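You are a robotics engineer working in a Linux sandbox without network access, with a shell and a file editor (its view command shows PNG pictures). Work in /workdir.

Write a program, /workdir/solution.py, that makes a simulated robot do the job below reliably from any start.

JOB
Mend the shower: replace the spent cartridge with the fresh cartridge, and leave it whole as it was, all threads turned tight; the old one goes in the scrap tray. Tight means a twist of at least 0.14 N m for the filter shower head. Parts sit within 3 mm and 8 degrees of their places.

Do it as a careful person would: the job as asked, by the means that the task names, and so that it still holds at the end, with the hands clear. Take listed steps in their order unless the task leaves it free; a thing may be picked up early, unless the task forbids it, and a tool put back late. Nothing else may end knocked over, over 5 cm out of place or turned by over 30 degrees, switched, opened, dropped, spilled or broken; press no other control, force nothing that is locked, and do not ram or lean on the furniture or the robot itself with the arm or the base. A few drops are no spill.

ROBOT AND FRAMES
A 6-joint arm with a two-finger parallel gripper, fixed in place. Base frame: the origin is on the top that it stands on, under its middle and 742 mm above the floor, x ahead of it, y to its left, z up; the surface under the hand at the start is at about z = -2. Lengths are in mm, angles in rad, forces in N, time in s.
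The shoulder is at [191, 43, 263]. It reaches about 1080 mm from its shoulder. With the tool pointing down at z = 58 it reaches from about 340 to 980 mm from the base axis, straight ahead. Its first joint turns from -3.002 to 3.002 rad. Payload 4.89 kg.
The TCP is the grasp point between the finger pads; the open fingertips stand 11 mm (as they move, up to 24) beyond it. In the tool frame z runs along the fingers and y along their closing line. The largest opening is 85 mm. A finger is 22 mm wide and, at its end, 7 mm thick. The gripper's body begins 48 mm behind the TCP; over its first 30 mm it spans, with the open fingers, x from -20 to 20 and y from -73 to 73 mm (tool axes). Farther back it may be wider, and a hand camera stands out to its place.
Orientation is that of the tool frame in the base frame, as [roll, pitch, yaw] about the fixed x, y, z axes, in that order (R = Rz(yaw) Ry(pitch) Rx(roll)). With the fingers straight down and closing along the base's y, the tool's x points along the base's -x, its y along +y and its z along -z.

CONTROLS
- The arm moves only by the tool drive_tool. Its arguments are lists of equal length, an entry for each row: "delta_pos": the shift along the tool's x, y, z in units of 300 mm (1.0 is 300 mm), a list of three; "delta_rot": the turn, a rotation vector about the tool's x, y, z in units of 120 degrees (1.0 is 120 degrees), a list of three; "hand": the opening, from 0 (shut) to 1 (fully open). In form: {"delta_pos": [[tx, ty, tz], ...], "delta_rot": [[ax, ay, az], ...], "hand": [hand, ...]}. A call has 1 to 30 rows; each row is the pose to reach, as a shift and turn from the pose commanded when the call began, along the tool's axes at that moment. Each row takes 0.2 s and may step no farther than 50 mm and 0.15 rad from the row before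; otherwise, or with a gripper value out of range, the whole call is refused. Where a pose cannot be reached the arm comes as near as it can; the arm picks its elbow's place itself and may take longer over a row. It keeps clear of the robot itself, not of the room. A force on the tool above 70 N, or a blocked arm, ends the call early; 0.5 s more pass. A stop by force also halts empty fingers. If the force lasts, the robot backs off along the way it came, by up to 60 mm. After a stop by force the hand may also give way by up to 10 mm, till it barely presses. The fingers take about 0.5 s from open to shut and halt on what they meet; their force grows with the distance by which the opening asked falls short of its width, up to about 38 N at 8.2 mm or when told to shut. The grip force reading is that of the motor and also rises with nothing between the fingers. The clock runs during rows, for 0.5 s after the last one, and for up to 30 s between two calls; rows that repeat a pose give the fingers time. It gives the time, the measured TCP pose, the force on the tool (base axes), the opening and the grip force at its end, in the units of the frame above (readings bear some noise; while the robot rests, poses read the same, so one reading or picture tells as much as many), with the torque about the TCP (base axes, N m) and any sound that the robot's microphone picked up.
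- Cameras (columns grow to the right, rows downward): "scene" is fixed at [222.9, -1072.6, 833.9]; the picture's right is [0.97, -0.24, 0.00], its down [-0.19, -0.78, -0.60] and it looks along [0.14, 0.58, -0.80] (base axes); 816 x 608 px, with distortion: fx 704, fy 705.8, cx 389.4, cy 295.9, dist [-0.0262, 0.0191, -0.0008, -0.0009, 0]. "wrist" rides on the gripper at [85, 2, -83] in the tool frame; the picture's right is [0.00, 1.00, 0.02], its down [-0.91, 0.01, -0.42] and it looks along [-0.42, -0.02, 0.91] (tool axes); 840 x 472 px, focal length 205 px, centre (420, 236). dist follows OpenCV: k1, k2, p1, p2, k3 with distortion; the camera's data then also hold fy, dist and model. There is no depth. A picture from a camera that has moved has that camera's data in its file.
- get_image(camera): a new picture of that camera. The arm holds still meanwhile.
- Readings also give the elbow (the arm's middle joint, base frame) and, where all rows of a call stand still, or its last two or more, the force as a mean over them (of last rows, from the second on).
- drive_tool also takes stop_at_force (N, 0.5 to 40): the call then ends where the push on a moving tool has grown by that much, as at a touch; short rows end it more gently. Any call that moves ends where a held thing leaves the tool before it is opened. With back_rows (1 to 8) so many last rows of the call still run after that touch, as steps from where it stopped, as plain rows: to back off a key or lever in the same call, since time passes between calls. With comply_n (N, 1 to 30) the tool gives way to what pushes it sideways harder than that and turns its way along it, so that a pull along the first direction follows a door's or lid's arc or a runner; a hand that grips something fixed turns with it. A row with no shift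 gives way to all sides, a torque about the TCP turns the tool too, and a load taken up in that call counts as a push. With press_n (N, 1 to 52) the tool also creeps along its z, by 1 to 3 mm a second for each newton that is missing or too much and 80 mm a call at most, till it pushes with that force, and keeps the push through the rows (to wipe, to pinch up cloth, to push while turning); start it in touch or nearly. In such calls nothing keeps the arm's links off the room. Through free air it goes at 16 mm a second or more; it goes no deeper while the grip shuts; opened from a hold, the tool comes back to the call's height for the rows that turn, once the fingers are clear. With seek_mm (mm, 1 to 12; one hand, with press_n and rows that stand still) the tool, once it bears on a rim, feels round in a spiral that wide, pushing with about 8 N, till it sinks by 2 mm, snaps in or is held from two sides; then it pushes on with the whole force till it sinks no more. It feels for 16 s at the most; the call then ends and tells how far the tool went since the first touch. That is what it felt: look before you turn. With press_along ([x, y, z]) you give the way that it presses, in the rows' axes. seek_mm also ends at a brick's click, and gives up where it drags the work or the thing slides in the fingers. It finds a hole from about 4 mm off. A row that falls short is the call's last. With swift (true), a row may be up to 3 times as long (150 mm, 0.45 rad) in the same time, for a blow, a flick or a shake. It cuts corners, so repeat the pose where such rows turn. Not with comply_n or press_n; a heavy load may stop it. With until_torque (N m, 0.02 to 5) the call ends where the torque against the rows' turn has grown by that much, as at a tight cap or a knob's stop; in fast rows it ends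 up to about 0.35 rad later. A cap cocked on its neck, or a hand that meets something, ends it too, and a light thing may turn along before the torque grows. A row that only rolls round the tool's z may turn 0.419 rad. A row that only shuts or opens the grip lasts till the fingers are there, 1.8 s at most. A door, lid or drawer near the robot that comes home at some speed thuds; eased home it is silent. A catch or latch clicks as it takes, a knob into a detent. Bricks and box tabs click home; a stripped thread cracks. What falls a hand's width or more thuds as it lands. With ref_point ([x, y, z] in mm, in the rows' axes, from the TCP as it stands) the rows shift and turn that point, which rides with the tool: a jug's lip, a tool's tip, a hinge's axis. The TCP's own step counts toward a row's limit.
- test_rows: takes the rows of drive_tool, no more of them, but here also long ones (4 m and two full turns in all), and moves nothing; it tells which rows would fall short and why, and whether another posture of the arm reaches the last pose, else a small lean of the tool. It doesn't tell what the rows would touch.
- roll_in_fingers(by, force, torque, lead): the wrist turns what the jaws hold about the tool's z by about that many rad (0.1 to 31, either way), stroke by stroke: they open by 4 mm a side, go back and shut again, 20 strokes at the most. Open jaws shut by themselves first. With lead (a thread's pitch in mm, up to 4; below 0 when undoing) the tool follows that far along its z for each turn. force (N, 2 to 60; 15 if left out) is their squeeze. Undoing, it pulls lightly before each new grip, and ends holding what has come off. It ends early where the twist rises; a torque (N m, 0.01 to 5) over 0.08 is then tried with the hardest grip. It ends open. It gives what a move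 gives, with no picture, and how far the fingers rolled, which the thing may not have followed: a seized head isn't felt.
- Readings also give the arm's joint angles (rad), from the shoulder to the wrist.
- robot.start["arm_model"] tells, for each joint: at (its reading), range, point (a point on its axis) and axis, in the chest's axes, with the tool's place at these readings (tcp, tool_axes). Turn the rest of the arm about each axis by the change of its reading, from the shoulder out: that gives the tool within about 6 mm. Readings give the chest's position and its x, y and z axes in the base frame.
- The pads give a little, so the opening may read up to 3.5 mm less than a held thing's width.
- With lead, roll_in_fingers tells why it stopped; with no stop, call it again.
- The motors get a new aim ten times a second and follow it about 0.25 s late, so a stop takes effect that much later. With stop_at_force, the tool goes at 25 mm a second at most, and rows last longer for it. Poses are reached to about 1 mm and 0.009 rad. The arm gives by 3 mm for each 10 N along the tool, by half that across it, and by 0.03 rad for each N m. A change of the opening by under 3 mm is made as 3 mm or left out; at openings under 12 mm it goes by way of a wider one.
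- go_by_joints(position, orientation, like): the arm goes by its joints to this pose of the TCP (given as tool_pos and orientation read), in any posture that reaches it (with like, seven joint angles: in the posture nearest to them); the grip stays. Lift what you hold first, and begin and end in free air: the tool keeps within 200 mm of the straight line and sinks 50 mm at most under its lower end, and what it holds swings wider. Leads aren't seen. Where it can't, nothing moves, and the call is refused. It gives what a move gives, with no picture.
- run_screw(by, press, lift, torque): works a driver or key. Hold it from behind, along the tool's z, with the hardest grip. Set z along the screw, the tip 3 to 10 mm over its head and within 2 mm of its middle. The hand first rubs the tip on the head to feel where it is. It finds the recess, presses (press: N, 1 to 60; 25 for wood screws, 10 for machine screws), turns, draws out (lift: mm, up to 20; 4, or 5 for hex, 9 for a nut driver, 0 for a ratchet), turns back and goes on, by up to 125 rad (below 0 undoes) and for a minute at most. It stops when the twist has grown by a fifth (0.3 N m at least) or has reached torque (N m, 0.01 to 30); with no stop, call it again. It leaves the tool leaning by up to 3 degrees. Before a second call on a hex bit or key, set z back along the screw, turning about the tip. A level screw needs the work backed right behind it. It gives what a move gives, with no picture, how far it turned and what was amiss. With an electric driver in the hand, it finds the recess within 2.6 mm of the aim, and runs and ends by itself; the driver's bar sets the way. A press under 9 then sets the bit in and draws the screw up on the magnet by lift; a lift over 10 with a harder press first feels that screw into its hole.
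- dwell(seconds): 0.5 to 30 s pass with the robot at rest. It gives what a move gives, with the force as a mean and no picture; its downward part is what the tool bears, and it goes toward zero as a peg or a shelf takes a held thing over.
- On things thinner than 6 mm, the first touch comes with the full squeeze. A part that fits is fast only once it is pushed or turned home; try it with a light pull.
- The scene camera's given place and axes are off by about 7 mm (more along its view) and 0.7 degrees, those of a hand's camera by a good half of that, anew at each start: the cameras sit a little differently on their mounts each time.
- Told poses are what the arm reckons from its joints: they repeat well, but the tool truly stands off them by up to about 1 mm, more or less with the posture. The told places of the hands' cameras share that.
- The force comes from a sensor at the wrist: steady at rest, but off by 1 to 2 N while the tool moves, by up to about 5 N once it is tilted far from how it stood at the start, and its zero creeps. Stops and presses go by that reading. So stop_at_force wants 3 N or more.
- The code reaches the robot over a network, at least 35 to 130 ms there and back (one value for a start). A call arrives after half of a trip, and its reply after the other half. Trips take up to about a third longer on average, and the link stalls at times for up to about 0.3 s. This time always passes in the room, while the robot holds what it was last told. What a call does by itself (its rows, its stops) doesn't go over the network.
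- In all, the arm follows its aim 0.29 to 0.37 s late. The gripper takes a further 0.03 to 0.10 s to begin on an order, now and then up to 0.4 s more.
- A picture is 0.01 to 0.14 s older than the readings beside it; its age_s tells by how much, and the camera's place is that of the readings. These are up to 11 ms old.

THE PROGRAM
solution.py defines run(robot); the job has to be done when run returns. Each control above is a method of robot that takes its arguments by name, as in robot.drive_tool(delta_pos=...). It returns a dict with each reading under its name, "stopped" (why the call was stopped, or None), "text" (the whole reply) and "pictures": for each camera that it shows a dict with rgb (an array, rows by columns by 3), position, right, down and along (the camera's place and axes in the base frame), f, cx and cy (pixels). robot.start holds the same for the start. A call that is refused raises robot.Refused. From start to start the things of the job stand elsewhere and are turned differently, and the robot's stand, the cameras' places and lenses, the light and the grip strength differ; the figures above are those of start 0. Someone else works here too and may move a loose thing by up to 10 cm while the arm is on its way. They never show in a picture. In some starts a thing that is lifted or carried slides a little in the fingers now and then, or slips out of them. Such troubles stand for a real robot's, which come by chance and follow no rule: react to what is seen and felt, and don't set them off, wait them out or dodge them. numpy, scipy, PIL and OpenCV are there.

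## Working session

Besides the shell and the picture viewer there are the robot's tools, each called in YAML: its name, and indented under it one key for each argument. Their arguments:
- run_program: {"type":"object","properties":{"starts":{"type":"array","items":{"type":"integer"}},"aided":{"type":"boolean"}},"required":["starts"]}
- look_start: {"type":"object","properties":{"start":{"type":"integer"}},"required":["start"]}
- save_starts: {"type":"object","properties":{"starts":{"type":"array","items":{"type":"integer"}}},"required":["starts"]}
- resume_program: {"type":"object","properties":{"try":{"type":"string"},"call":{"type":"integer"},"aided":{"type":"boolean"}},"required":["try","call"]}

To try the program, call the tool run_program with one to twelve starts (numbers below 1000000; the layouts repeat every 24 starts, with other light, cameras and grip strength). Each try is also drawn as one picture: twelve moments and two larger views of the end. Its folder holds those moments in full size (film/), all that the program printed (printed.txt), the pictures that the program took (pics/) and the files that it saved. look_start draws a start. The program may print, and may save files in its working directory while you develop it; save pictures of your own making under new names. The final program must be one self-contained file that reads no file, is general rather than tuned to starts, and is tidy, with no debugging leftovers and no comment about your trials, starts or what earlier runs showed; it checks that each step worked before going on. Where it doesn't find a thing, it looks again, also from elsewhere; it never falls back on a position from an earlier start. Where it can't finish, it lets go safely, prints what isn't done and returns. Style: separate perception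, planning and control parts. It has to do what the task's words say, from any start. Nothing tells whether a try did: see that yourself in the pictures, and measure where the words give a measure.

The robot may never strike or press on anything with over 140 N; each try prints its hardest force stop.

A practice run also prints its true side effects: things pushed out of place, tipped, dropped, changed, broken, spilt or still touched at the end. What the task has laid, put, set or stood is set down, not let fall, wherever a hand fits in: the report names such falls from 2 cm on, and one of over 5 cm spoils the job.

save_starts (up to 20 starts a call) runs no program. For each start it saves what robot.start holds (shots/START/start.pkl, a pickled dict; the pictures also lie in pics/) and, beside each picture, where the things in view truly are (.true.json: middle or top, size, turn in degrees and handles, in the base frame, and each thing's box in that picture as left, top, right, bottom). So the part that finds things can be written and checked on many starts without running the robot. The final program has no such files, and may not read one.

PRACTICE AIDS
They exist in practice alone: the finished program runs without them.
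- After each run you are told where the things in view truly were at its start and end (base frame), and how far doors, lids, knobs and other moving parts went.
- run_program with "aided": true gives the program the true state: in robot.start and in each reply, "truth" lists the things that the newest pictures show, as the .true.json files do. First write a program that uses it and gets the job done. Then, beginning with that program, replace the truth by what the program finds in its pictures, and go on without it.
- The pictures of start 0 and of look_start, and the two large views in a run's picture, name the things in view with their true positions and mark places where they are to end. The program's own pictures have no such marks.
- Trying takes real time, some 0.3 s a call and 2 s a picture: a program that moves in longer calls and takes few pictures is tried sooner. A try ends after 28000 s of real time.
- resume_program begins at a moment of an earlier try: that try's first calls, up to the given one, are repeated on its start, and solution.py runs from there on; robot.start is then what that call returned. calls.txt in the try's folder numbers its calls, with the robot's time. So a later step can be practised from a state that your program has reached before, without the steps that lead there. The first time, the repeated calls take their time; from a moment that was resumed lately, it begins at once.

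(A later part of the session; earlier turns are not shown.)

```bash
cd /workdir && cat src/00_head.py src/05_const.py src/70_arm.py src/75_hands.py
```

```text
"""Replace the filter cartridge of a clamped hand shower.

The head is unscrewed and stood on the mat, the sieve cap is put beside it, the spent cartridge
is laid in the scrap tray and the fresh one goes into the handle; then cap and head go back on.

Lengths are in mm, angles in rad, forces in N. The file has four parts: geometry, perception,
planning and control, followed by the job's steps.
"""
from copy import copy
from dataclasses import dataclass, replace
from itertools import combinations, product

import cv2
import numpy as np
from scipy import ndimage
from scipy.optimize import least_squares
from scipy.sparse import coo_matrix
from scipy.sparse.csgraph import connected_components
from scipy.spatial.distance import cdist
from scipy.spatial.transform import Rotation

UP = np.array([0.0, 0.0, 1.0])


class Trouble(Exception):
    """A step could not be done."""


# The kit at its usual size; the size at hand is measured on the head. Levels are above the mat.
MAT_WIDTH = 316.0
MAT_THICKNESS = 8.0
PLATE_LEVEL = 12.0
CLAMP_LEVEL = 55.0
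MOUTH_LEVEL = 109.0
CLEAR_LEVEL = 148.0
TRAY_FLOOR_LEVEL = 4.0
TRAY_RIM_LEVEL = 30.0
CLUTTER_LEVEL = 33.0
LEAFLET_WIDTH = 420.0
LEAFLET_HEIGHT = 265.0
SURVEY_LEVEL = 330.0
CLOSE_LEVEL = 262.0
CARRY_LEVEL = 270.0

# The head's thread: how far it may have to be undone, and how far it is turned before it takes.
THREAD_PITCH = 3.0
LEAST_UNDOING = 9.0
MOST_UNDOING = 32.0
THREAD_LEAD_IN = np.radians(3)
MOST_ASKEW = np.radians(6)
MOST_RESTARTS = 3
TIGHT_TWIST = 0.14
HOME_TWIST = 0.33

# Ranges of log(R/G), log(B/G) and log(G), each less that of the mat, which takes out the light.
# A second entry gives the paler look of the colour in glare.
PALETTE = {
    "white": [[(0.08, 0.2), (-0.12, 0.04), (0.05, 1.2)], [(-0.06, 0.2), (-0.1, 0.18), (0.52, 1.2)]],
    "blue": [[(-1.0, -0.17), (0.11, 0.6), (-0.6, 0.9)]],
    "teal": [[(-0.6, -0.15), (-0.1, 0.25), (-0.3, 0.8)]],
    "orange": [[(0.4, 0.8), (-1.2, -0.13), (-0.6, 0.7)], [(0.22, 0.5), (-0.5, -0.13), (0.32, 0.8)]],
    "mesh": [[(0.0, 0.24), (-0.16, 0.08), (-0.7, 0.9)]],
    "brown": [[(0.3, 0.75), (-0.9, -0.1), (-1.2, 0.25)]],
    "red": [[(0.47, 3.0), (-4.0, 0.5), (-2.0, 0.8)]],
}

# How well a part's edges and colours have to fit: where it is expected, elsewhere, and to end a search.
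FAIR_SUPPORT = 0.7
GOOD_SUPPORT = 0.9
SURE_SUPPORT = 1.08

NUDGE_REACH = 100.0
FULL_OPENING = 85.0
CAMERA_PLACE = np.array([82.0, 0.0, -80.0])
LAYING_TILT = np.radians(82)
EASY_REACH = 560.0
# Beyond this angle of the first joint the arm may meet the pole of its stand.
POLE_ANGLE = -1.83
# The elbow is kept this far from straight, and every joint this far from its ends.
LEAST_BEND = 0.23
JOINT_MARGIN = 0.11


# ======================================================================================
# Control
# ======================================================================================

class Arm:
    """Moves in the base frame, on top of the robot's rows in the tool frame."""

    def __init__(self, robot):
        self.robot = robot
        self.kinematics = Kinematics(robot.start)
        self.asked_opening = FULL_OPENING
        self._note(robot.start)

    def _note(self, reply):
        self.pose = Pose(np.array(reply["tool_pos"], float),
                         Rotation.from_euler("xyz", reply["orientation"]).as_matrix())
        self.wrist = float(reply["joint angles"][-1])
        self.twist = float(reply["wrist_torque"][2])
        self.opening = float(reply["opening"])
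        self.stopped = reply["stopped"]

    def picture(self, camera="wrist"):
        return View(self.robot.get_image(camera=camera)["pictures"][camera], self.pose)

    def _rows(self, shifts, turns, **options):
        try:
            reply = self.robot.drive_tool(delta_pos=(np.asarray(shifts, float) / 300).tolist(),
                                          delta_rot=(np.asarray(turns, float) / np.radians(120)).tolist(),
                                          hand=[self.asked_opening / FULL_OPENING] * len(shifts), **options)
        except self.robot.Refused as refusal:
            raise Trouble(f"a move was refused ({refusal})") from refusal
        self._note(reply)
        if any(key.startswith("out of reach") for key in reply):
            raise Trouble("a move fell short")

    def rest(self, rows=2, **options):
        self._rows(np.zeros((rows, 3)), np.zeros((rows, 3)), **options)

    def set_opening(self, opening):
        opening = float(np.clip(opening, 0, FULL_OPENING))
        if opening != self.asked_opening:
            self.asked_opening = opening
            self.rest(3)

    def roll(self, angle, advance=0.0, step=0.4, **options):
        """Turn about the tool's z while going along it by advance."""
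        share = np.linspace(0, 1, int(abs(angle) / step) + 2)[1:, None]
        self._rows(share * advance * UP, share * angle * UP, **options)

    def _follow(self, poses, **options):
        """Go through the poses; tells whether the tool was stopped on the way."""
        origin = self.pose
        for first in range(0, len(poses), 21):
            rows = [origin.inverse() @ pose for pose in poses[first:first + 21]]
            self._rows([row.p for row in rows], [rotvec_of(row.R) for row in rows], **options)
            if self.stopped:
                return True
            origin = origin @ rows[-1]
        return False

    def move(self, *corners, step=40.0):
        """A move through free air."""
        poses, last = [], self.pose
        for corner in corners:
            poses += self.kinematics.path(last, corner, step) + [corner]
            last = corner
        if self._follow(poses + [last]):
            raise Trouble(f"a move was cut short ({self.stopped})")

    def settle(self, goal, point=np.zeros(3)):
        """A short move through free air, corrected till a point that rides with the tool is in place."""
        for _ in range(3):
            miss = self.pose.apply(point) - goal.apply(point)
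            if np.linalg.norm(miss * [1, 1, 0.5]) < 0.55 and np.linalg.norm(rotvec_of(goal.R.T @ self.pose.R)) < 0.012:
                break
            self.move(goal, step=20.0)

    def feel(self, goal, force=4.0, step=1.2):
        """A slow move that ends at a touch; tells whether there was one."""
        return self._follow(self.kinematics.path(self.pose, goal, step), stop_at_force=force)


class Handler:
    """Looks for parts, picks them up, carries them and sets them down."""

    def __init__(self, arm):
        self.arm = arm
        self.load = self.lost = None
        self.correction = self.scene = self.planner = None

    def look(self):
        """A view from the wrist, with gripper and load masked; notes how the load sits in the fingers."""
        view = self.arm.picture().mount(self.correction, self.arm.opening)
        if self.load is not None:
            self.load = replace(self.load, hold=self.scene.in_hand(self.load.shape, self.load.hold, view))
            view.hide(self.scene.skin(self.load.shape, view.tool @ self.load.hold))
        return view

    def look_from(self, pose):
        self.travel(pose)
        return self.look()

    def _pictures_from(self, poses):
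        views = []
        for pose in poses:
            self.arm.move(pose)
            views.append(self.arm.picture())
        return views

    def _find_mat(self):
        arm, kinematics = self.arm, self.arm.kinematics
        start = arm.pose
        mat = guess_mat(arm.picture("scene"))
        for swing in (0.0, -0.4, 0.4, -0.8, 0.8):
            pose = start.turned(turn(swing * UP), kinematics.base).raised(60)
            if mat is None and kinematics.reaches(pose):
                mat = guess_mat(self._pictures_from([pose])[0])
        if mat is None:
            raise Trouble("the mat with the shower is not seen")
        over = at_height(mat.centre, max(start.p[2], mat.centre[2] + SURVEY_LEVEL))
        for roll in (0.0, 1.2, -1.2):
            pose = kinematics.within_reach(Pose(over, pointing_down(kinematics.easy_yaw(over) + roll)))
            closer = guess_mat(self._pictures_from([pose])[0])
            if closer is not None:
                return closer
        return mat

    def survey(self):
        """Calibrate the wrist camera and map the bench."""
        kinematics = self.arm.kinematics
        rough = self._find_mat()
        views = self._pictures_from(kinematics.survey_poses(rough))
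        self.correction, points = calibrate(views)
        bench = Bench([view.mount(self.correction, FULL_OPENING) for view in views], points, rough)
        views += self._pictures_from(kinematics.poses_round(at_height(bench.plate.centre, bench.level + CLOSE_LEVEL)))
        self.correction, points = calibrate(views)
        bench = Bench([view.mount(self.correction, FULL_OPENING) for view in views], points, bench.mat)
        self.scene = Scene(bench, views[-4:])
        self.planner = Planner(kinematics, self.scene)
        fresh = self.scene.search(FRESH, views[:4] + views[-4:], bench.mat.centre, bench.mat.length / 2)
        self.scene.parts[FRESH] = fresh.pose if fresh else self._hunt(FRESH, bench.mat.centre)

    def travel(self, goal):
        self.arm.move(*self.planner.route(self.arm.pose, goal, self.arm.opening, self.load))

    def _look_round(self, place):
        poses = self.arm.kinematics.poses_round(at_height(place, self.scene.bench.level + CLOSE_LEVEL))
        return [self.look_from(pose) for pose in poses]

    def locate_tray(self):
        bench = self.scene.bench
        bench.tray = bench.find_tray(self._look_round(bench.tray.centre))

    def locate_clamp(self):
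        bench = self.scene.bench
        for _ in range(2):
            before = bench.plate.centre
            views = self._look_round(before)
            if not self.scene.handle_has_moved(views):
                break
            bench.plate = bench.find_plate(views)
            if apart(before, bench.plate.centre) < 15:
                break
        self.scene.find_handle(views)

    def _hunt(self, shape, near):
        """Look for a part from high over one place after another."""
        best = None
        for place in self.planner.lookouts(near):
            best = best_of([best, self.scene.search(shape, self._look_round(place), place, 240.0)])
            if best is not None and best.support > SURE_SUPPORT:
                break
        if best is None:
            raise Trouble(f"the {shape.name} is not seen anywhere")
        return best.pose

    def locate(self, shape):
        """Measure a part from close by and from two sides; if it is gone, look for it from elsewhere."""
        scene = self.scene
        self.arm.set_opening(FULL_OPENING)
        for attempt in range(5):
            if self.lost is shape:
                scene.parts[shape], self.lost = self._hunt(shape, scene.parts[shape].p), None
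            expected = scene.parts[shape]
            views = [self.look_from(pose) for pose in self.planner.viewpoints(shape, expected, self.arm.wrist)]
            if attempt == 0 and scene.on_handle(expected) and not scene.confirm(shape, expected, views):
                self.locate_clamp()
                continue
            part = scene.find(shape, views, expected)
            if part is None:
                self.lost = shape
                continue
            scene.parts[shape] = part
            if apart(middle_of(shape, part).p, middle_of(shape, expected).p) < 30:
                if scene.on_handle(part) and part.tilt < 0.01:
                    scene.handle = at_height(part.p, scene.bench.level)
                return part
        raise Trouble(f"the {shape.name} is not seen clearly")

    def pick(self, shape, misfit):
        """Grip a part that has just been located."""
        grip, tool = self.planner.grip(shape, self.scene.parts[shape], self.arm.wrist, misfit)
        self.reach_round(shape, grip, tool)
        self.clasp(shape, grip)
        self.load = Load.taken(shape, grip, self.scene.parts.pop(shape), self.arm.pose)

    def reach_round(self, shape, grip, tool):
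        """Bring the open fingers down round a part, after a last look that it is still there."""
        arm, scene = self.arm, self.scene
        part = scene.parts[shape]
        hover = tool.raised(scene.skin(shape, part)[:, 2].max() + 34 - tool.p[2])
        self.travel(hover.raised(15))
        arm.set_opening(self.planner.open_for(grip))
        arm.move(hover)
        seen = scene.confirm(shape, part, [self.look()], doubt=4.0 if part.tilt < 0.01 else 1.0)
        if seen is None or apart(middle_of(shape, seen.pose).p, middle_of(shape, part).p) > 3:
            raise Trouble(f"the {shape.name} is no longer where it was")
        if arm.feel(tool, force=8.0, step=5.0):
            raise Trouble(f"the fingers met something on their way round the {shape.name}")
        arm.settle(tool)

    def clasp(self, shape, grip):
        width = grip.width * self.scene.scale
        self.arm.set_opening(width - grip.squeeze)
        if abs(self.arm.opening - width) > 2.0:
            self.arm.rest()
        if abs(self.arm.opening - width) > 2.0:
            raise Trouble(f"the fingers did not shut on the {shape.name}")

    def lift(self, by):
        if self.arm.feel(self.arm.pose.raised(by), force=25.0, step=5.0):
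            raise Trouble(f"the {self.load.shape.name} did not come along ({self.arm.stopped})")

    def carry_over(self, target, gap):
        """Bring the load over a pose, with room to spare should it have slid; returns the view there."""
        return self.look_from(self.load.tool_for(target.raised(gap + 16)))

    def lower(self, target, gap, beyond=6.0, step=1.2):
        """From gap over a pose, lower the load by feel; returns how far over it the load came to bear, or None."""
        self.arm.settle(self.load.tool_for(target.raised(gap)), self.load.hold.p)
        if self.arm.feel(self.arm.pose.raised(-gap - beyond), step=step):
            return self.height_over(target)
        return None

    def height_over(self, target):
        return (self.arm.pose @ self.load.hold).p[2] - target.p[2]

    def release(self, resting):
        """Let the load go, to come to rest at this pose, and draw the fingers off it."""
        arm, load = self.arm, self.load
        self.scene.parts[load.shape], self.load = resting, None
        arm.set_opening(self.planner.open_for(load.grip))
        arm.move(arm.pose.raised(self.scene.skin(load.shape, resting)[:, 2].max() + 50 - arm.pose.p[2]), step=15.0)

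    def set_down(self, target):
        shape = self.load.shape
        if self.lower(target, 8.0, beyond=18.0) is None:
            raise Trouble(f"the {shape.name} found nothing to stand on")
        if shape.round:
            middle = middle_of(shape, target).p
            tilt = min(shape.rests, key=lambda rest: abs(rest - target.tilt))
            target = shape.resting(self.scene.bench.ground(middle), self.scene.scale, yaw_of(target.axis), tilt)
        self.release(target)

    def park(self):
        """Set the load down on a spot of the mat that is seen to be bare."""
        shunned = []
        for _ in range(4):
            target = self.planner.parking(self.load, self.arm.wrist, shunned)
            if self.scene.bench.is_bare(target.p, 35.0, self.carry_over(target, 95.0)):
                return self.set_down(target)
            shunned.append(target.p)
        raise Trouble(f"no bare spot is seen for the {self.load.shape.name}")

    def recover(self):
        """After a mishap: note whether the load is still held, and rise into free air."""
        arm, load = self.arm, self.load
        arm.rest()
        if load and arm.opening < load.grip.width * self.scene.scale - 2.0:
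            below = self.scene.bench.ground(middle_of(load.shape, arm.pose @ load.hold).p)
            self.scene.parts[load.shape] = upright(below)
            self.load, self.lost = None, load.shape
        if self.load is None:
            arm.set_opening(max(arm.opening + 10, 45.0))
        rise = self.planner.safe_height(arm.pose, arm.opening, self.load) - arm.pose.p[2]
        if rise > 0:
            arm.feel(arm.kinematics.within_reach(arm.pose.raised(rise)), force=15.0, step=5.0)

    def withdraw(self):
        """Put down whatever is held, if need be just where it is, and rise clear of the bench."""
        arm, level = self.arm, self.scene.bench.level
        try:
            self.recover()
            if self.load is not None:
                self.park()
        except Trouble:
            if self.load is not None:
                arm.feel(arm.pose.raised(level - arm.pose.p[2]), step=3.0)
                self.release(arm.pose @ self.load.hold)
        self.travel(arm.kinematics.within_reach(arm.pose.raised(level + SURVEY_LEVEL + 30 - arm.pose.p[2])))
```

```bash
cd /workdir && cat src/40_scene.py src/35_fit.py
```

```text
def level_grid(centre, reach, cell):
    steps = np.arange(-reach, reach + cell / 2, cell)
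    return centre + np.stack(np.meshgrid(steps, steps, [0.0]), axis=-1)[:, :, 0]


def mat_level(views, mat_tone, rough):
    """The mat's top, from the height at which its outline agrees between the pictures."""
    outlines = []
    for view in views:
        mat = grow(shrink(like_mat(view.tone, mat_tone), 2), 2)
        outline = mat & ~shrink(mat, 1)
        pixels = pixels_of(outline & ~grow(view.hidden > 0, 4))
        pixels = pixels[np.abs(rough.depth_of(view.on_level(pixels, rough.centre[2]))) < 45]
        outlines.append((pixels[::3], cv2.distanceTransform((~outline).astype(np.uint8), cv2.DIST_L2, 5)))

    def disagreement(z):
        points = np.vstack([view.on_level(pixels, z) for view, (pixels, _) in zip(views, outlines)])
        return sum(np.minimum(sample(distance, view.project(points)), 2.0).sum()
                   for view, (_, distance) in zip(views, outlines))

    return min(rough.centre[2] + np.arange(-70.0, 71.0), key=disagreement) + MAT_THICKNESS / 2


def count_votes(views, masks, points):
    """For each point, in how many pictures it lies in the mask, and in how many it shows at all."""
    votes, shown = np.zeros(points.shape[:-1]), np.zeros(points.shape[:-1])
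    for view, mask in zip(views, masks):
        pixels = view.project(points)
        seen = view.unhidden(pixels)
        votes += seen * sample(mask.astype(np.float32), pixels)
        shown += seen
    return votes, shown


class Bench:
    """The mat, the low things on it, the clamp's plate, the scrap tray and the leaflet."""

    CELL = 4.0

    def __init__(self, views, points, rough):
        tones = [found[2] for found in map(find_tray_on_mat, views) if found]
        if not tones:
            raise Trouble("the mat with the scrap tray is not seen")
        self.tone = np.median(tones, axis=0)
        self.level = mat_level(views, self.tone, rough)
        self.grid = level_grid(at_height(rough.centre, self.level), 720, self.CELL)
        votes, shown = count_votes(views, [like_mat(view.tone, self.tone) for view in views], self.grid)
        mat = blobs(grow(shrink((votes >= 2) & (votes > 0.6 * shown), 3), 3), 4000)
        if not mat:
            raise Trouble("the mat's outline is not seen")
        self.mat = Rectangle.around(self.grid[mat[0]])
        clutter = grow(shrink((votes < 1.7) & (self.mat.depth_of(self.grid) > 8), 1), 1)
        self._room = (ndimage.distance_transform_edt(~clutter) * self.CELL).astype(np.float32)
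        self.plate = self.find_plate(views)
        self.tray = self.find_tray(views)
        self.leaflet = self._find_leaflet(points)

    def find_plate(self, views):
        grid = level_grid(self.mat.centre + PLATE_LEVEL * UP, 400, 2.0)
        votes, shown = count_votes(views, [view.colour("teal", self.tone) for view in views], grid)
        teal = (votes > 1.4) & (votes > 0.3 * shown) & (self.mat.depth_of(grid) > -10)
        for blob in blobs(grow(shrink(teal, 1), 5), 1000):
            plate = Rectangle.around(grid[blob & teal])
            if 125 < plate.length < 165 and 90 < plate.width < 122:
                return plate
        raise Trouble("the clamp's plate is not seen")

    def find_tray(self, views):
        """The scrap tray's rim, from what is red both at its level and at the tray's floor."""
        floor = level_grid(self.mat.centre + TRAY_FLOOR_LEVEL * UP, self.mat.length / 2 + 100, 2.0)
        rim = floor + (TRAY_RIM_LEVEL - TRAY_FLOOR_LEVEL) * UP
        red = self.mat.depth_of(floor) > -60
        for level in (floor, rim):
            votes, shown = count_votes(views, [view.colour("red", self.tone) for view in views], level)
            red &= (votes > 1.4) & (votes > 0.6 * shown)
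        for blob in blobs(grow(shrink(red, 2), 2), 2000):
            tray = Rectangle.around(rim[blob])
            if 125 < tray.length < 195 and 108 < tray.width < 170:
                return tray
        raise Trouble("the scrap tray is not seen")

    def _find_leaflet(self, points):
        """A frame on the mat's edge before the leaflet's middle, with y toward it."""
        best = []
        for yaw in (self.mat.yaw, self.mat.yaw + np.pi):
            edge = upright(self.mat.centre, yaw) @ upright([0.0, self.mat.width / 2, 0.0])
            x, y, z = edge.inverse().apply(points).T
            on_sheet = x[(z > 20) & (z < LEAFLET_HEIGHT) & (np.abs(y - 30 - z / 2) < 40) & (np.abs(x) < 400)]
            if len(on_sheet) > max(len(best), 10):
                best, leaflet = on_sheet, edge @ upright([np.percentile(on_sheet, [2, 98]).mean(), 0.0, 0.0])
        if not len(best):
            raise Trouble("the leaflet is not seen")
        return leaflet

    def _unlike_tray(self, view):
        """How much each pixel differs in hue from the tray's floor in the same picture, from 0 to 1."""
        floor = view.project(self.grid[self.tray.depth_of(self.grid) > 10])
        floor = floor[view.unhidden(floor)]
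        if len(floor) < 300:
            return 1.0
        off = view.tone - np.median(sample(view.tone, floor), axis=0)
        return np.clip((np.hypot(np.minimum(off[..., 0], 0), off[..., 1]) - 0.08) / 0.06, 0, 1)

    def marked(self, view, colour):
        """How much each pixel looks like a part's colour.

        The head's shiny face is known by the white round it, and brown has to differ from the tray's hue.
        """
        if colour not in view.marks:
            mask = view.colour("white" if colour == "face" else colour, self.tone)
            if colour == "face":
                _, gaps, stats, _ = cv2.connectedComponentsWithStats((mask < 0.5).astype(np.uint8), connectivity=4)
                mask = np.maximum(mask, stats[gaps, cv2.CC_STAT_AREA] < 8000)
            if colour == "brown":
                mask = mask * self._unlike_tray(view)
            view.marks[colour] = mask
        return view.marks[colour]

    def tray_has_moved(self, view):
        """Whether the tray's colour shows beside the place where it was last seen."""
        depth = self.tray.depth_of(self.grid)
        foot = self.grid[(depth < -6) & (depth > -NUDGE_REACH) & (self.mat.depth_of(self.grid) > 0)]
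        red = [sample(view.colour("red", self.tone), view.project(foot + level * UP)) > 0.8
               for level in (0.0, TRAY_RIM_LEVEL)]
        return np.all(red, axis=0).sum() * self.CELL ** 2 > 800

    def is_bare(self, spot, radius, view):
        """Whether nothing but mat shows round a spot."""
        votes, shown = count_votes([view], [like_mat(view.tone, self.tone)], self.grid[apart(self.grid, spot) < radius])
        return votes.sum() >= 0.9 * shown.sum()

    def room(self, points):
        """How far the points are from the nearest thing that was seen on the mat."""
        to_clutter = sample(self._room, (np.asarray(points) - self.grid[0, 0])[..., :2] / self.CELL)
        return np.min([to_clutter, -self.plate.depth_of(points), -self.tray.depth_of(points)], axis=0)

    def ground(self, points):
        """The points, brought to the level of the table, mat or plate under them."""
        z = (self.level - MAT_THICKNESS * (self.mat.depth_of(points) < 0)
             + PLATE_LEVEL * (self.plate.depth_of(points) > 0) + TRAY_FLOOR_LEVEL * (self.tray.depth_of(points) > 0))
        return np.concatenate([points[..., :2], np.asarray(z)[..., None]], axis=-1)


def middle_of(shape, pose):
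    return upright(pose.apply(shape.height / 2 * UP), yaw_of(pose.R[:, 1]) - np.pi / 2)


class Scene:
    """The bench, the size of the kit, and where the handle and each loose part were last seen."""

    def __init__(self, bench, head_views):
        self.bench = bench
        self.scale = 1.0
        head = self._find_mounted_head(head_views)
        self.scale = head.scale
        self.handle = at_height(head.pose.p, bench.level)
        self.parts = {HEAD: head.pose}

    def _find_mounted_head(self, views):
        foot = at_height(self.bench.plate.centre, self.bench.level + SEAT_LEVELS[HEAD] + 2)
        yaws = np.radians(np.arange(0, 180, 7.5))
        yaw = max(yaws, key=lambda y: sum(self.likeness(view, HEAD, upright(foot, y + flip))
                                          for view in views for flip in (0, np.pi)))
        fits = [fit_edges(HEAD, Sighting(upright(foot + 100 * (scale - 1) * UP, yaw + flip), scale), views,
                          [3, 3, 4, 0, 0, 0.2, 0.03], reaches=(7, 5, 3, 2, 1.5))
                for flip in (0, np.pi) for scale in (0.98, 1.03)]
        head = max(fits, key=lambda fit: fit.support)
        if head.support < 0.55:
            raise Trouble("the head is not seen on the handle")
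        return head

    def find_handle(self, views):
        """Measure the handle anew in the middle of the plate; what sits on it goes along."""
        if HEAD in self.parts and self.on_handle(self.parts[HEAD]):
            self.parts[HEAD] = self._find_mounted_head(views).pose
            self.handle = at_height(self.parts[HEAD].p, self.bench.level)
            return
        guess = Sighting(upright(at_height(self.bench.plate.centre, self.bench.level)), self.scale)
        seen = fit_edges(HANDLE, guess, views, [3, 3, 1.5, 0, 0, 0, 0], reaches=(6, 4, 3, 2, 1.5))
        if seen.support < 0.4:
            raise Trouble("the handle is not seen in the clamp")
        seated = [shape for shape, pose in self.parts.items() if self.on_handle(pose)]
        self.handle = at_height(seen.pose.p, self.bench.level)
        self.parts.update({shape: self.seat(shape) for shape in seated})

    def handle_has_moved(self, views):
        """Whether the handle's edges are missing from where they were last seen."""
        guess = Sighting(upright(self.handle), self.scale)
        return fit_edges(HANDLE, guess, views, [1, 1, 1, 0, 0, 0, 0], reaches=(2.5, 2, 1.5)).support < 0.55

    def over_handle(self, level, yaw=0.0):
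        return upright(self.handle + self.scale * level * UP, yaw)

    def seat(self, shape):
        return self.over_handle(SEAT_LEVELS[shape])

    def on_handle(self, pose):
        return apart(pose.p, self.handle) < 6 and pose.tilt < 0.3 and pose.p[2] > self.bench.level + 30

    def in_tray(self, shape):
        return self.bench.tray.depth_of(self.skin(shape, self.parts[shape])).min() > -2

    def skin(self, shape, pose):
        return pose.apply(self.scale * shape.skin[::5])

    def likeness(self, view, shape, pose):
        """How well the colours in a picture fit the shape, and end where it ends."""
        eye = pose.inverse().apply(view.camera.p) / self.scale

        def share(points, colour):
            pixels = view.project(pose.apply(self.scale * points))
            pixels = pixels[view.unhidden(pixels)] if len(pixels) else pixels
            return sample(self.bench.marked(view, colour), pixels).mean() if len(pixels) > 3 else 0.5

        *lesser, main = (share(shape.front(eye, colour), colour) for colour in shape.marks)
        return main * (0.4 + 0.6 * np.prod(lesser)) - 0.6 * share(shape.halo(eye), shape.marks[-1])

    def _measure(self, shape, guess, views, doubt=4.0, reaches=(4, 3, 2, 1.5)):
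        """Fit a part at rest, and rate it by its edges and its colours. If the guess is plumb, it stays so."""
        if shape in (FRESH, SPENT) and self.on_handle(guess):
            shape = shape.sunk_by((self.over_handle(MOUTH_LEVEL + 2).p[2] - guess.p[2]) / self.scale)
        askew = abs(guess.axis[2]) < 0.9999
        slack = doubt * np.array([1, 1, 0.4 + 0.6 * askew, 0.04 * askew, 0.04 * askew, 0.05 * (not shape.round), 0])
        frame = guess @ upright(shape.height / 2 * UP)
        seen = fit_edges(shape, Sighting(guess, self.scale), views, slack, frame, reaches)
        colours = np.mean([self.likeness(view, shape, seen.pose) for view in views])
        return replace(seen, support=(seen.support + 0.5 * max(colours, 0)) * (colours > 0.15 or seen.support > 0.75))

    def confirm(self, shape, guess, views, doubt=4.0):
        """The sighting of a part at or close to a guessed pose, or None."""
        seen = self._measure(shape, guess, views, doubt)
        return seen if seen.support > FAIR_SUPPORT else None

    def _unexplained(self, view, shape):
        """Masks of a shape's colours, without the handle and the other parts."""
        others = [(other, pose) for other, pose in self.parts.items()
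                  if other is not shape and (other is HEAD or not self.on_handle(pose))]
        known = np.any([view.cover(self.skin(*thing)) for thing in [(HANDLE, upright(self.handle))] + others], axis=0)
        return {colour: self.bench.marked(view, colour) * ~known for colour in shape.marks}

    def search(self, shape, views, centre, reach):
        """The best sighting of a part that sits on the handle, or stands or lies within reach of centre; or None."""
        bench = self.bench
        spots = bench.ground(level_grid(centre, reach, 6.0).reshape(-1, 3))
        spots = spots[(bench.mat.depth_of(spots) > -250) & (bench.leaflet.inverse().apply(spots)[:, 1] < 45)]
        cells = [spots + z * UP for z in np.arange(5, shape.height + 30, 6)]
        masks = [self._unexplained(view, shape) for view in views]
        seeds = likely_places(views, [mask[shape.marks[-1]] for mask in masks], np.vstack(cells), shape.width)
        guesses = guess_poses(shape, self.scale, views, masks, seeds, bench.ground, plumb=True)
        standing = best_of(self._measure(shape, pose, views) for pose in guesses + self._seats(shape))
        if standing.support > SURE_SUPPORT:
            return standing
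        guesses = guess_poses(shape, self.scale, views, masks, seeds, bench.ground, plumb=False)
        lying = self._polish(shape, guesses, views)
        if abs(lying.pose.axis[2]) > 0.99:
            righting = turn_onto(lying.pose.axis, np.sign(lying.pose.axis[2]) * UP)
            lying = self._measure(shape, lying.pose.turned(righting, middle_of(shape, lying.pose).p), views)
        seen = lying if lying.support > standing.support + 0.1 else standing
        return seen if seen.support > GOOD_SUPPORT else None

    def _seats(self, shape):
        if shape.round:
            return [self.seat(shape)]
        return [self.over_handle(SEAT_LEVELS[shape] + 6, yaw) for yaw in np.arange(0, 2 * np.pi, 0.26)]

    def _polish(self, shape, guesses, views):
        """The best fit from the guesses, and from random jolts to the best so far."""
        reaches = (6, 4, 3, 2, 1.5)
        best = best_of(self._measure(shape, pose, views, reaches=reaches) for pose in guesses)
        for jolt in np.random.default_rng(0).normal(0, [3, 3, 4, 0.12, 0.12, 0.12], (30, 6)):
            pose = best.pose.turned(turn(jolt[3:]), middle_of(shape, best.pose).p).shifted(jolt[:3])
            best = best_of([best, self._measure(shape, pose, views, reaches=reaches)])
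        return best

    def find(self, shape, views, expected):
        """A part's pose, where it is expected or as far off as it may have rolled or been moved; or None."""
        rolls = np.arange(-52, 53, 4) if shape.round and abs(expected.axis[2]) < 0.2 else [0.0]
        seen = best_of(self.confirm(shape, expected.shifted(by * np.cross(expected.axis, UP)), views) for by in rolls)
        if seen is None or seen.support < GOOD_SUPPORT:
            seen = best_of([seen, self.search(shape, views, middle_of(shape, expected).p, 1.6 * NUDGE_REACH)])
        return seen and seen.pose

    def in_hand(self, shape, hold, view):
        """How a part sits in the fingers now, if it sat at hold before: it may have slid down or swung."""
        part = view.tool @ hold
        closing = view.tool.R[:, 1]
        frame = Pose(view.tool.apply(12 * UP), turn(rotvec_of(
            np.column_stack([np.cross(closing, part.axis), closing, part.axis]))))
        kept = fit_edges(shape, Sighting(part, self.scale), [view],
                         [0.5, 0.3, 0.5, 0.005, 0.005, 0.05 * (not shape.round), 0.01], frame, (2, 1.5))
        slid = max((fit_edges(shape, Sighting(part.shifted(-by * part.axis), self.scale), [view],
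                              [0.3, 0.3, 4, 0.005, 0.15, 0.05 * (not shape.round), 0.005], frame, (5, 3, 2, 1.5))
                    for by in np.arange(0, min(24, shape.height), 4)), key=lambda fit: fit.support)
        if slid.support > max(0.55, kept.support + 0.08):
            return view.tool.inverse() @ slid.pose
        return hold

def edge_offsets(view, pixels, normals, reach):
    """How far along each normal the nearest clear edge lies, and how clear it is."""
    steps = np.arange(-reach - 1, reach + 1.01, 0.25)
    colours = np.sqrt(sample(view.smooth, pixels[:, None] + normals[:, None] * steps[:, None]) + 4)
    slope = ndimage.gaussian_filter1d(colours, 2.0, axis=1, order=1, mode="nearest") * 4
    strength = np.linalg.norm(slope, axis=2)
    left, middle, right = strength[:, :-2], strength[:, 1:-1], strength[:, 2:]
    steps = steps[1:-1]
    merit = np.minimum(middle, 1.0) * np.exp(-(steps / reach) ** 2)
    merit *= (middle > left) & (middle >= right) & (np.abs(steps) <= reach)
    best = (np.arange(len(pixels)), merit.argmax(axis=1))
    between = 0.5 * (left[best] - right[best]) / np.minimum(left[best] - 2 * middle[best] + right[best], -1e-9)
    clarity = np.clip((middle[best] - 0.15) / 0.45, 0, 1) * (merit[best] > 0)
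    return steps[best[1]] + 0.25 * np.clip(between, -1, 1), clarity


def match_edges(shape, pose, scale, view, reach):
    """The shape's edge points in a picture: (points, found pixels, normals, clarity)."""
    points, tangents = shape.edges(pose.inverse().apply(view.camera.p) / scale)
    pixels = view.project(pose.apply(scale * points))
    seen = view.unhidden(pixels)
    points, tangents, pixels = points[seen], tangents[seen], pixels[seen]
    if len(points) < 8:
        return None
    normals = unit(view.project(pose.apply(scale * (points + 0.1 * tangents))) - pixels)[:, ::-1] * [1, -1]
    offsets, clarity = edge_offsets(view, pixels, normals, reach)
    return points, pixels + normals * offsets[:, None], normals, clarity


@dataclass(frozen=True)
class Sighting:
    """Where a part is, its size against the usual one, and the share of its edges that agree."""
    pose: Pose
    scale: float
    support: float = 0.0


def best_of(sightings):
    return max(filter(None, sightings), key=lambda seen: seen.support, default=None)


def fit_edges(shape, guess, views, slack, frame=None, reaches=(4, 3, 2, 1.5)):
    """Move a shape till its edges lie on those in the pictures.

    slack gives the doubt in the guess: shifts along and turns about the axes of frame, and scale.
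    """
    frame = frame or upright(guess.pose.p)
    slack = np.asarray(slack, float)
    free = slack > 0
    in_frame = frame.inverse() @ guess.pose

    def placed(x):
        change = np.zeros(7)
        change[free] = x * slack[free]
        return frame @ Pose(change[:3], turn(change[3:6])) @ in_frame, guess.scale + change[6]

    def misses(x, matches):
        pose, scale = placed(x)
        return np.concatenate([np.sum((view.project(pose.apply(scale * points)) - found) * normals, axis=1)
                               for view, (points, found, normals, _) in matches])

    x = np.zeros(free.sum())
    for reach in reaches:
        matches = [(view, match_edges(shape, *placed(x), view, reach)) for view in views]
        matches = [(view, match) for view, match in matches if match is not None]
        if not matches:
            return replace(guess, support=0.0)
        clarity = np.concatenate([match[3] for _, match in matches])
        for _ in range(4):
            miss = misses(x, matches)
            slopes = np.column_stack([misses(x + 0.01 * e, matches) - miss for e in np.eye(len(x))]) / 0.01
            weighted = slopes.T * clarity / (1 + (miss / (0.35 * reach)) ** 2) ** 2
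            x = x - np.linalg.solve(weighted @ slopes + np.eye(len(x)), weighted @ miss + x)
    support = np.mean((clarity > 0.1) & (np.abs(misses(x, matches)) < 0.8))
    return Sighting(*placed(x), float(support))


def likely_places(views, masks, cells, size, count=60):
    """The cells, well apart, at which the masks of all views show a thing of about this size."""
    votes = 0.0
    for view, mask in zip(views, masks):
        span = size * view.focal[0] / (view.camera.p[2] - np.median(cells[:, 2]))
        window = np.ones((int(1.6 * span),) * 2, np.uint8)
        spots = cv2.morphologyEx(cv2.GaussianBlur(mask, (0, 0), span / 5), cv2.MORPH_TOPHAT, window)
        votes = votes + np.sqrt(np.clip(sample(spots, view.project(cells)), 0, None))
    places = []
    while not places or (len(places) < count and votes.max() > 0.3 * len(views)):
        places.append(cells[votes.argmax()])
        votes[np.linalg.norm(cells - places[-1], axis=1) < size + 10] = 0
    return np.array(places)


def guess_poses(shape, scale, views, masks, seeds, ground, plumb, count=10):
    """Poses in which a shape covers its colours and is not surrounded by them, by a random search round seeds.

    A place holds x and y of the shape's middle and the gap between the shape and the ground.
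    """
    rng = np.random.default_rng(0)
    chosen = np.r_[0, rng.permutation(len(shape.skin))[:160]]
    middle = scale * shape.height / 2 * UP
    skin, normals, colours = scale * shape.skin[chosen] - middle, shape.normals[chosen], shape.colours[chosen]

    def middles(places, rotations):
        lowest = np.einsum("nij,nj->ni", rotations, skin[np.argmin(rotations[:, 2] @ skin.T, axis=1)])
        return places + (ground(places + lowest) - lowest) * UP

    def agreement(places, rotations):
        total, places = -0.004 * np.minimum(places[:, 2], 20), middles(places, rotations)
        on, off = (places[:, None] + (skin + gap * normals) @ rotations.transpose(0, 2, 1) for gap in (0.0, 4.0))
        for view, marked in zip(views, masks):
            facing = np.einsum("ni,nij->nj", unit(view.camera.p - places), rotations) @ normals.T
            front, rim = (facing > 0.1) * np.isin(colours, shape.marks), np.exp(-(facing / 0.3) ** 2)
            pixels = view.project(on)
            inside = sum(sample(mask, pixels) * (colours == colour) for colour, mask in marked.items())
            outside = sample(marked[shape.marks[-1]], view.project(off))
            total += (np.sum(inside * front, axis=1) / (front.sum(axis=1) + 1)
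                      - np.sum(outside * rim, axis=1) / (rim.sum(axis=1) + 1)) / len(views)
        return total

    def fittest(places, rotations, brood, kept):
        """The best of each brood of poses, in order of merit."""
        scores = [agreement(places[i:i + 500], rotations[i:i + 500]) for i in range(0, len(places), 500)]
        scores = np.concatenate(scores).reshape(-1, brood)
        best = (np.argsort(-scores)[:, :kept] + brood * np.arange(len(scores))[:, None]).ravel()
        best = best[np.argsort(-scores.ravel()[best])]
        rivals = np.tril(cdist(places[best], places[best]) < shape.height / 2 + 10, -1).sum(axis=1)
        best = best[np.argsort(0.1 * np.log1p(rivals) - scores.ravel()[best])]
        return places[best], rotations[best]

    breadth = 60 if plumb else 200
    places = np.repeat(seeds, 3 * breadth, axis=0)
    angles = rng.uniform(0, 2 * np.pi, (len(places), 3))
    if plumb:
        angles[:, 1] = rng.choice(shape.rests[np.abs(np.sin(shape.rests)) < 0.1], len(places))
    rotations = Rotation.from_euler("zyz", angles).as_matrix()
    places = (places - np.einsum("nij,nj->ni", rotations, 0.8 * rng.choice(skin, len(places)))) * [1, 1, 0]
    places, rotations = fittest(places, rotations, 3 * breadth, breadth // 8)
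    freedom = np.array([8, 8, 0, 0, 0, 0.8] if plumb else [8, 8, 5, 0.4, 0.4, 0.8])
    for spread, kept in zip(np.geomspace(1.0, 0.12, 18), np.geomspace(breadth, breadth // 4, 18).astype(int)):
        places, rotations = (np.repeat(values[:kept], 24, axis=0) for values in (places, rotations))
        jolts = rng.normal(0, spread * freedom, (len(places), 6)) * (np.arange(len(places))[:, None] % 24 / 23)
        places = np.maximum(places + jolts[:, :3], [-np.inf, -np.inf, 0.0])
        places, rotations = fittest(places, rotations @ turn(jolts[:, 3:]), 24, 1)
    probes = np.array([0 * middle, 2 * middle, middle + [30.0 * (not shape.round), 0.0, 0.0]])
    poses = []
    for place, rotation in zip(middles(places, rotations), rotations):
        pose = Pose(place, rotation) @ upright(-middle)
        if all(np.abs(pose.apply(probes) - other.apply(probes)).max() > 5 for other in poses):
            poses.append(pose)
    return poses[:count] + [pose @ shape.reversal(scale) for pose in poses[:3] if not (plumb and shape.round)]
```

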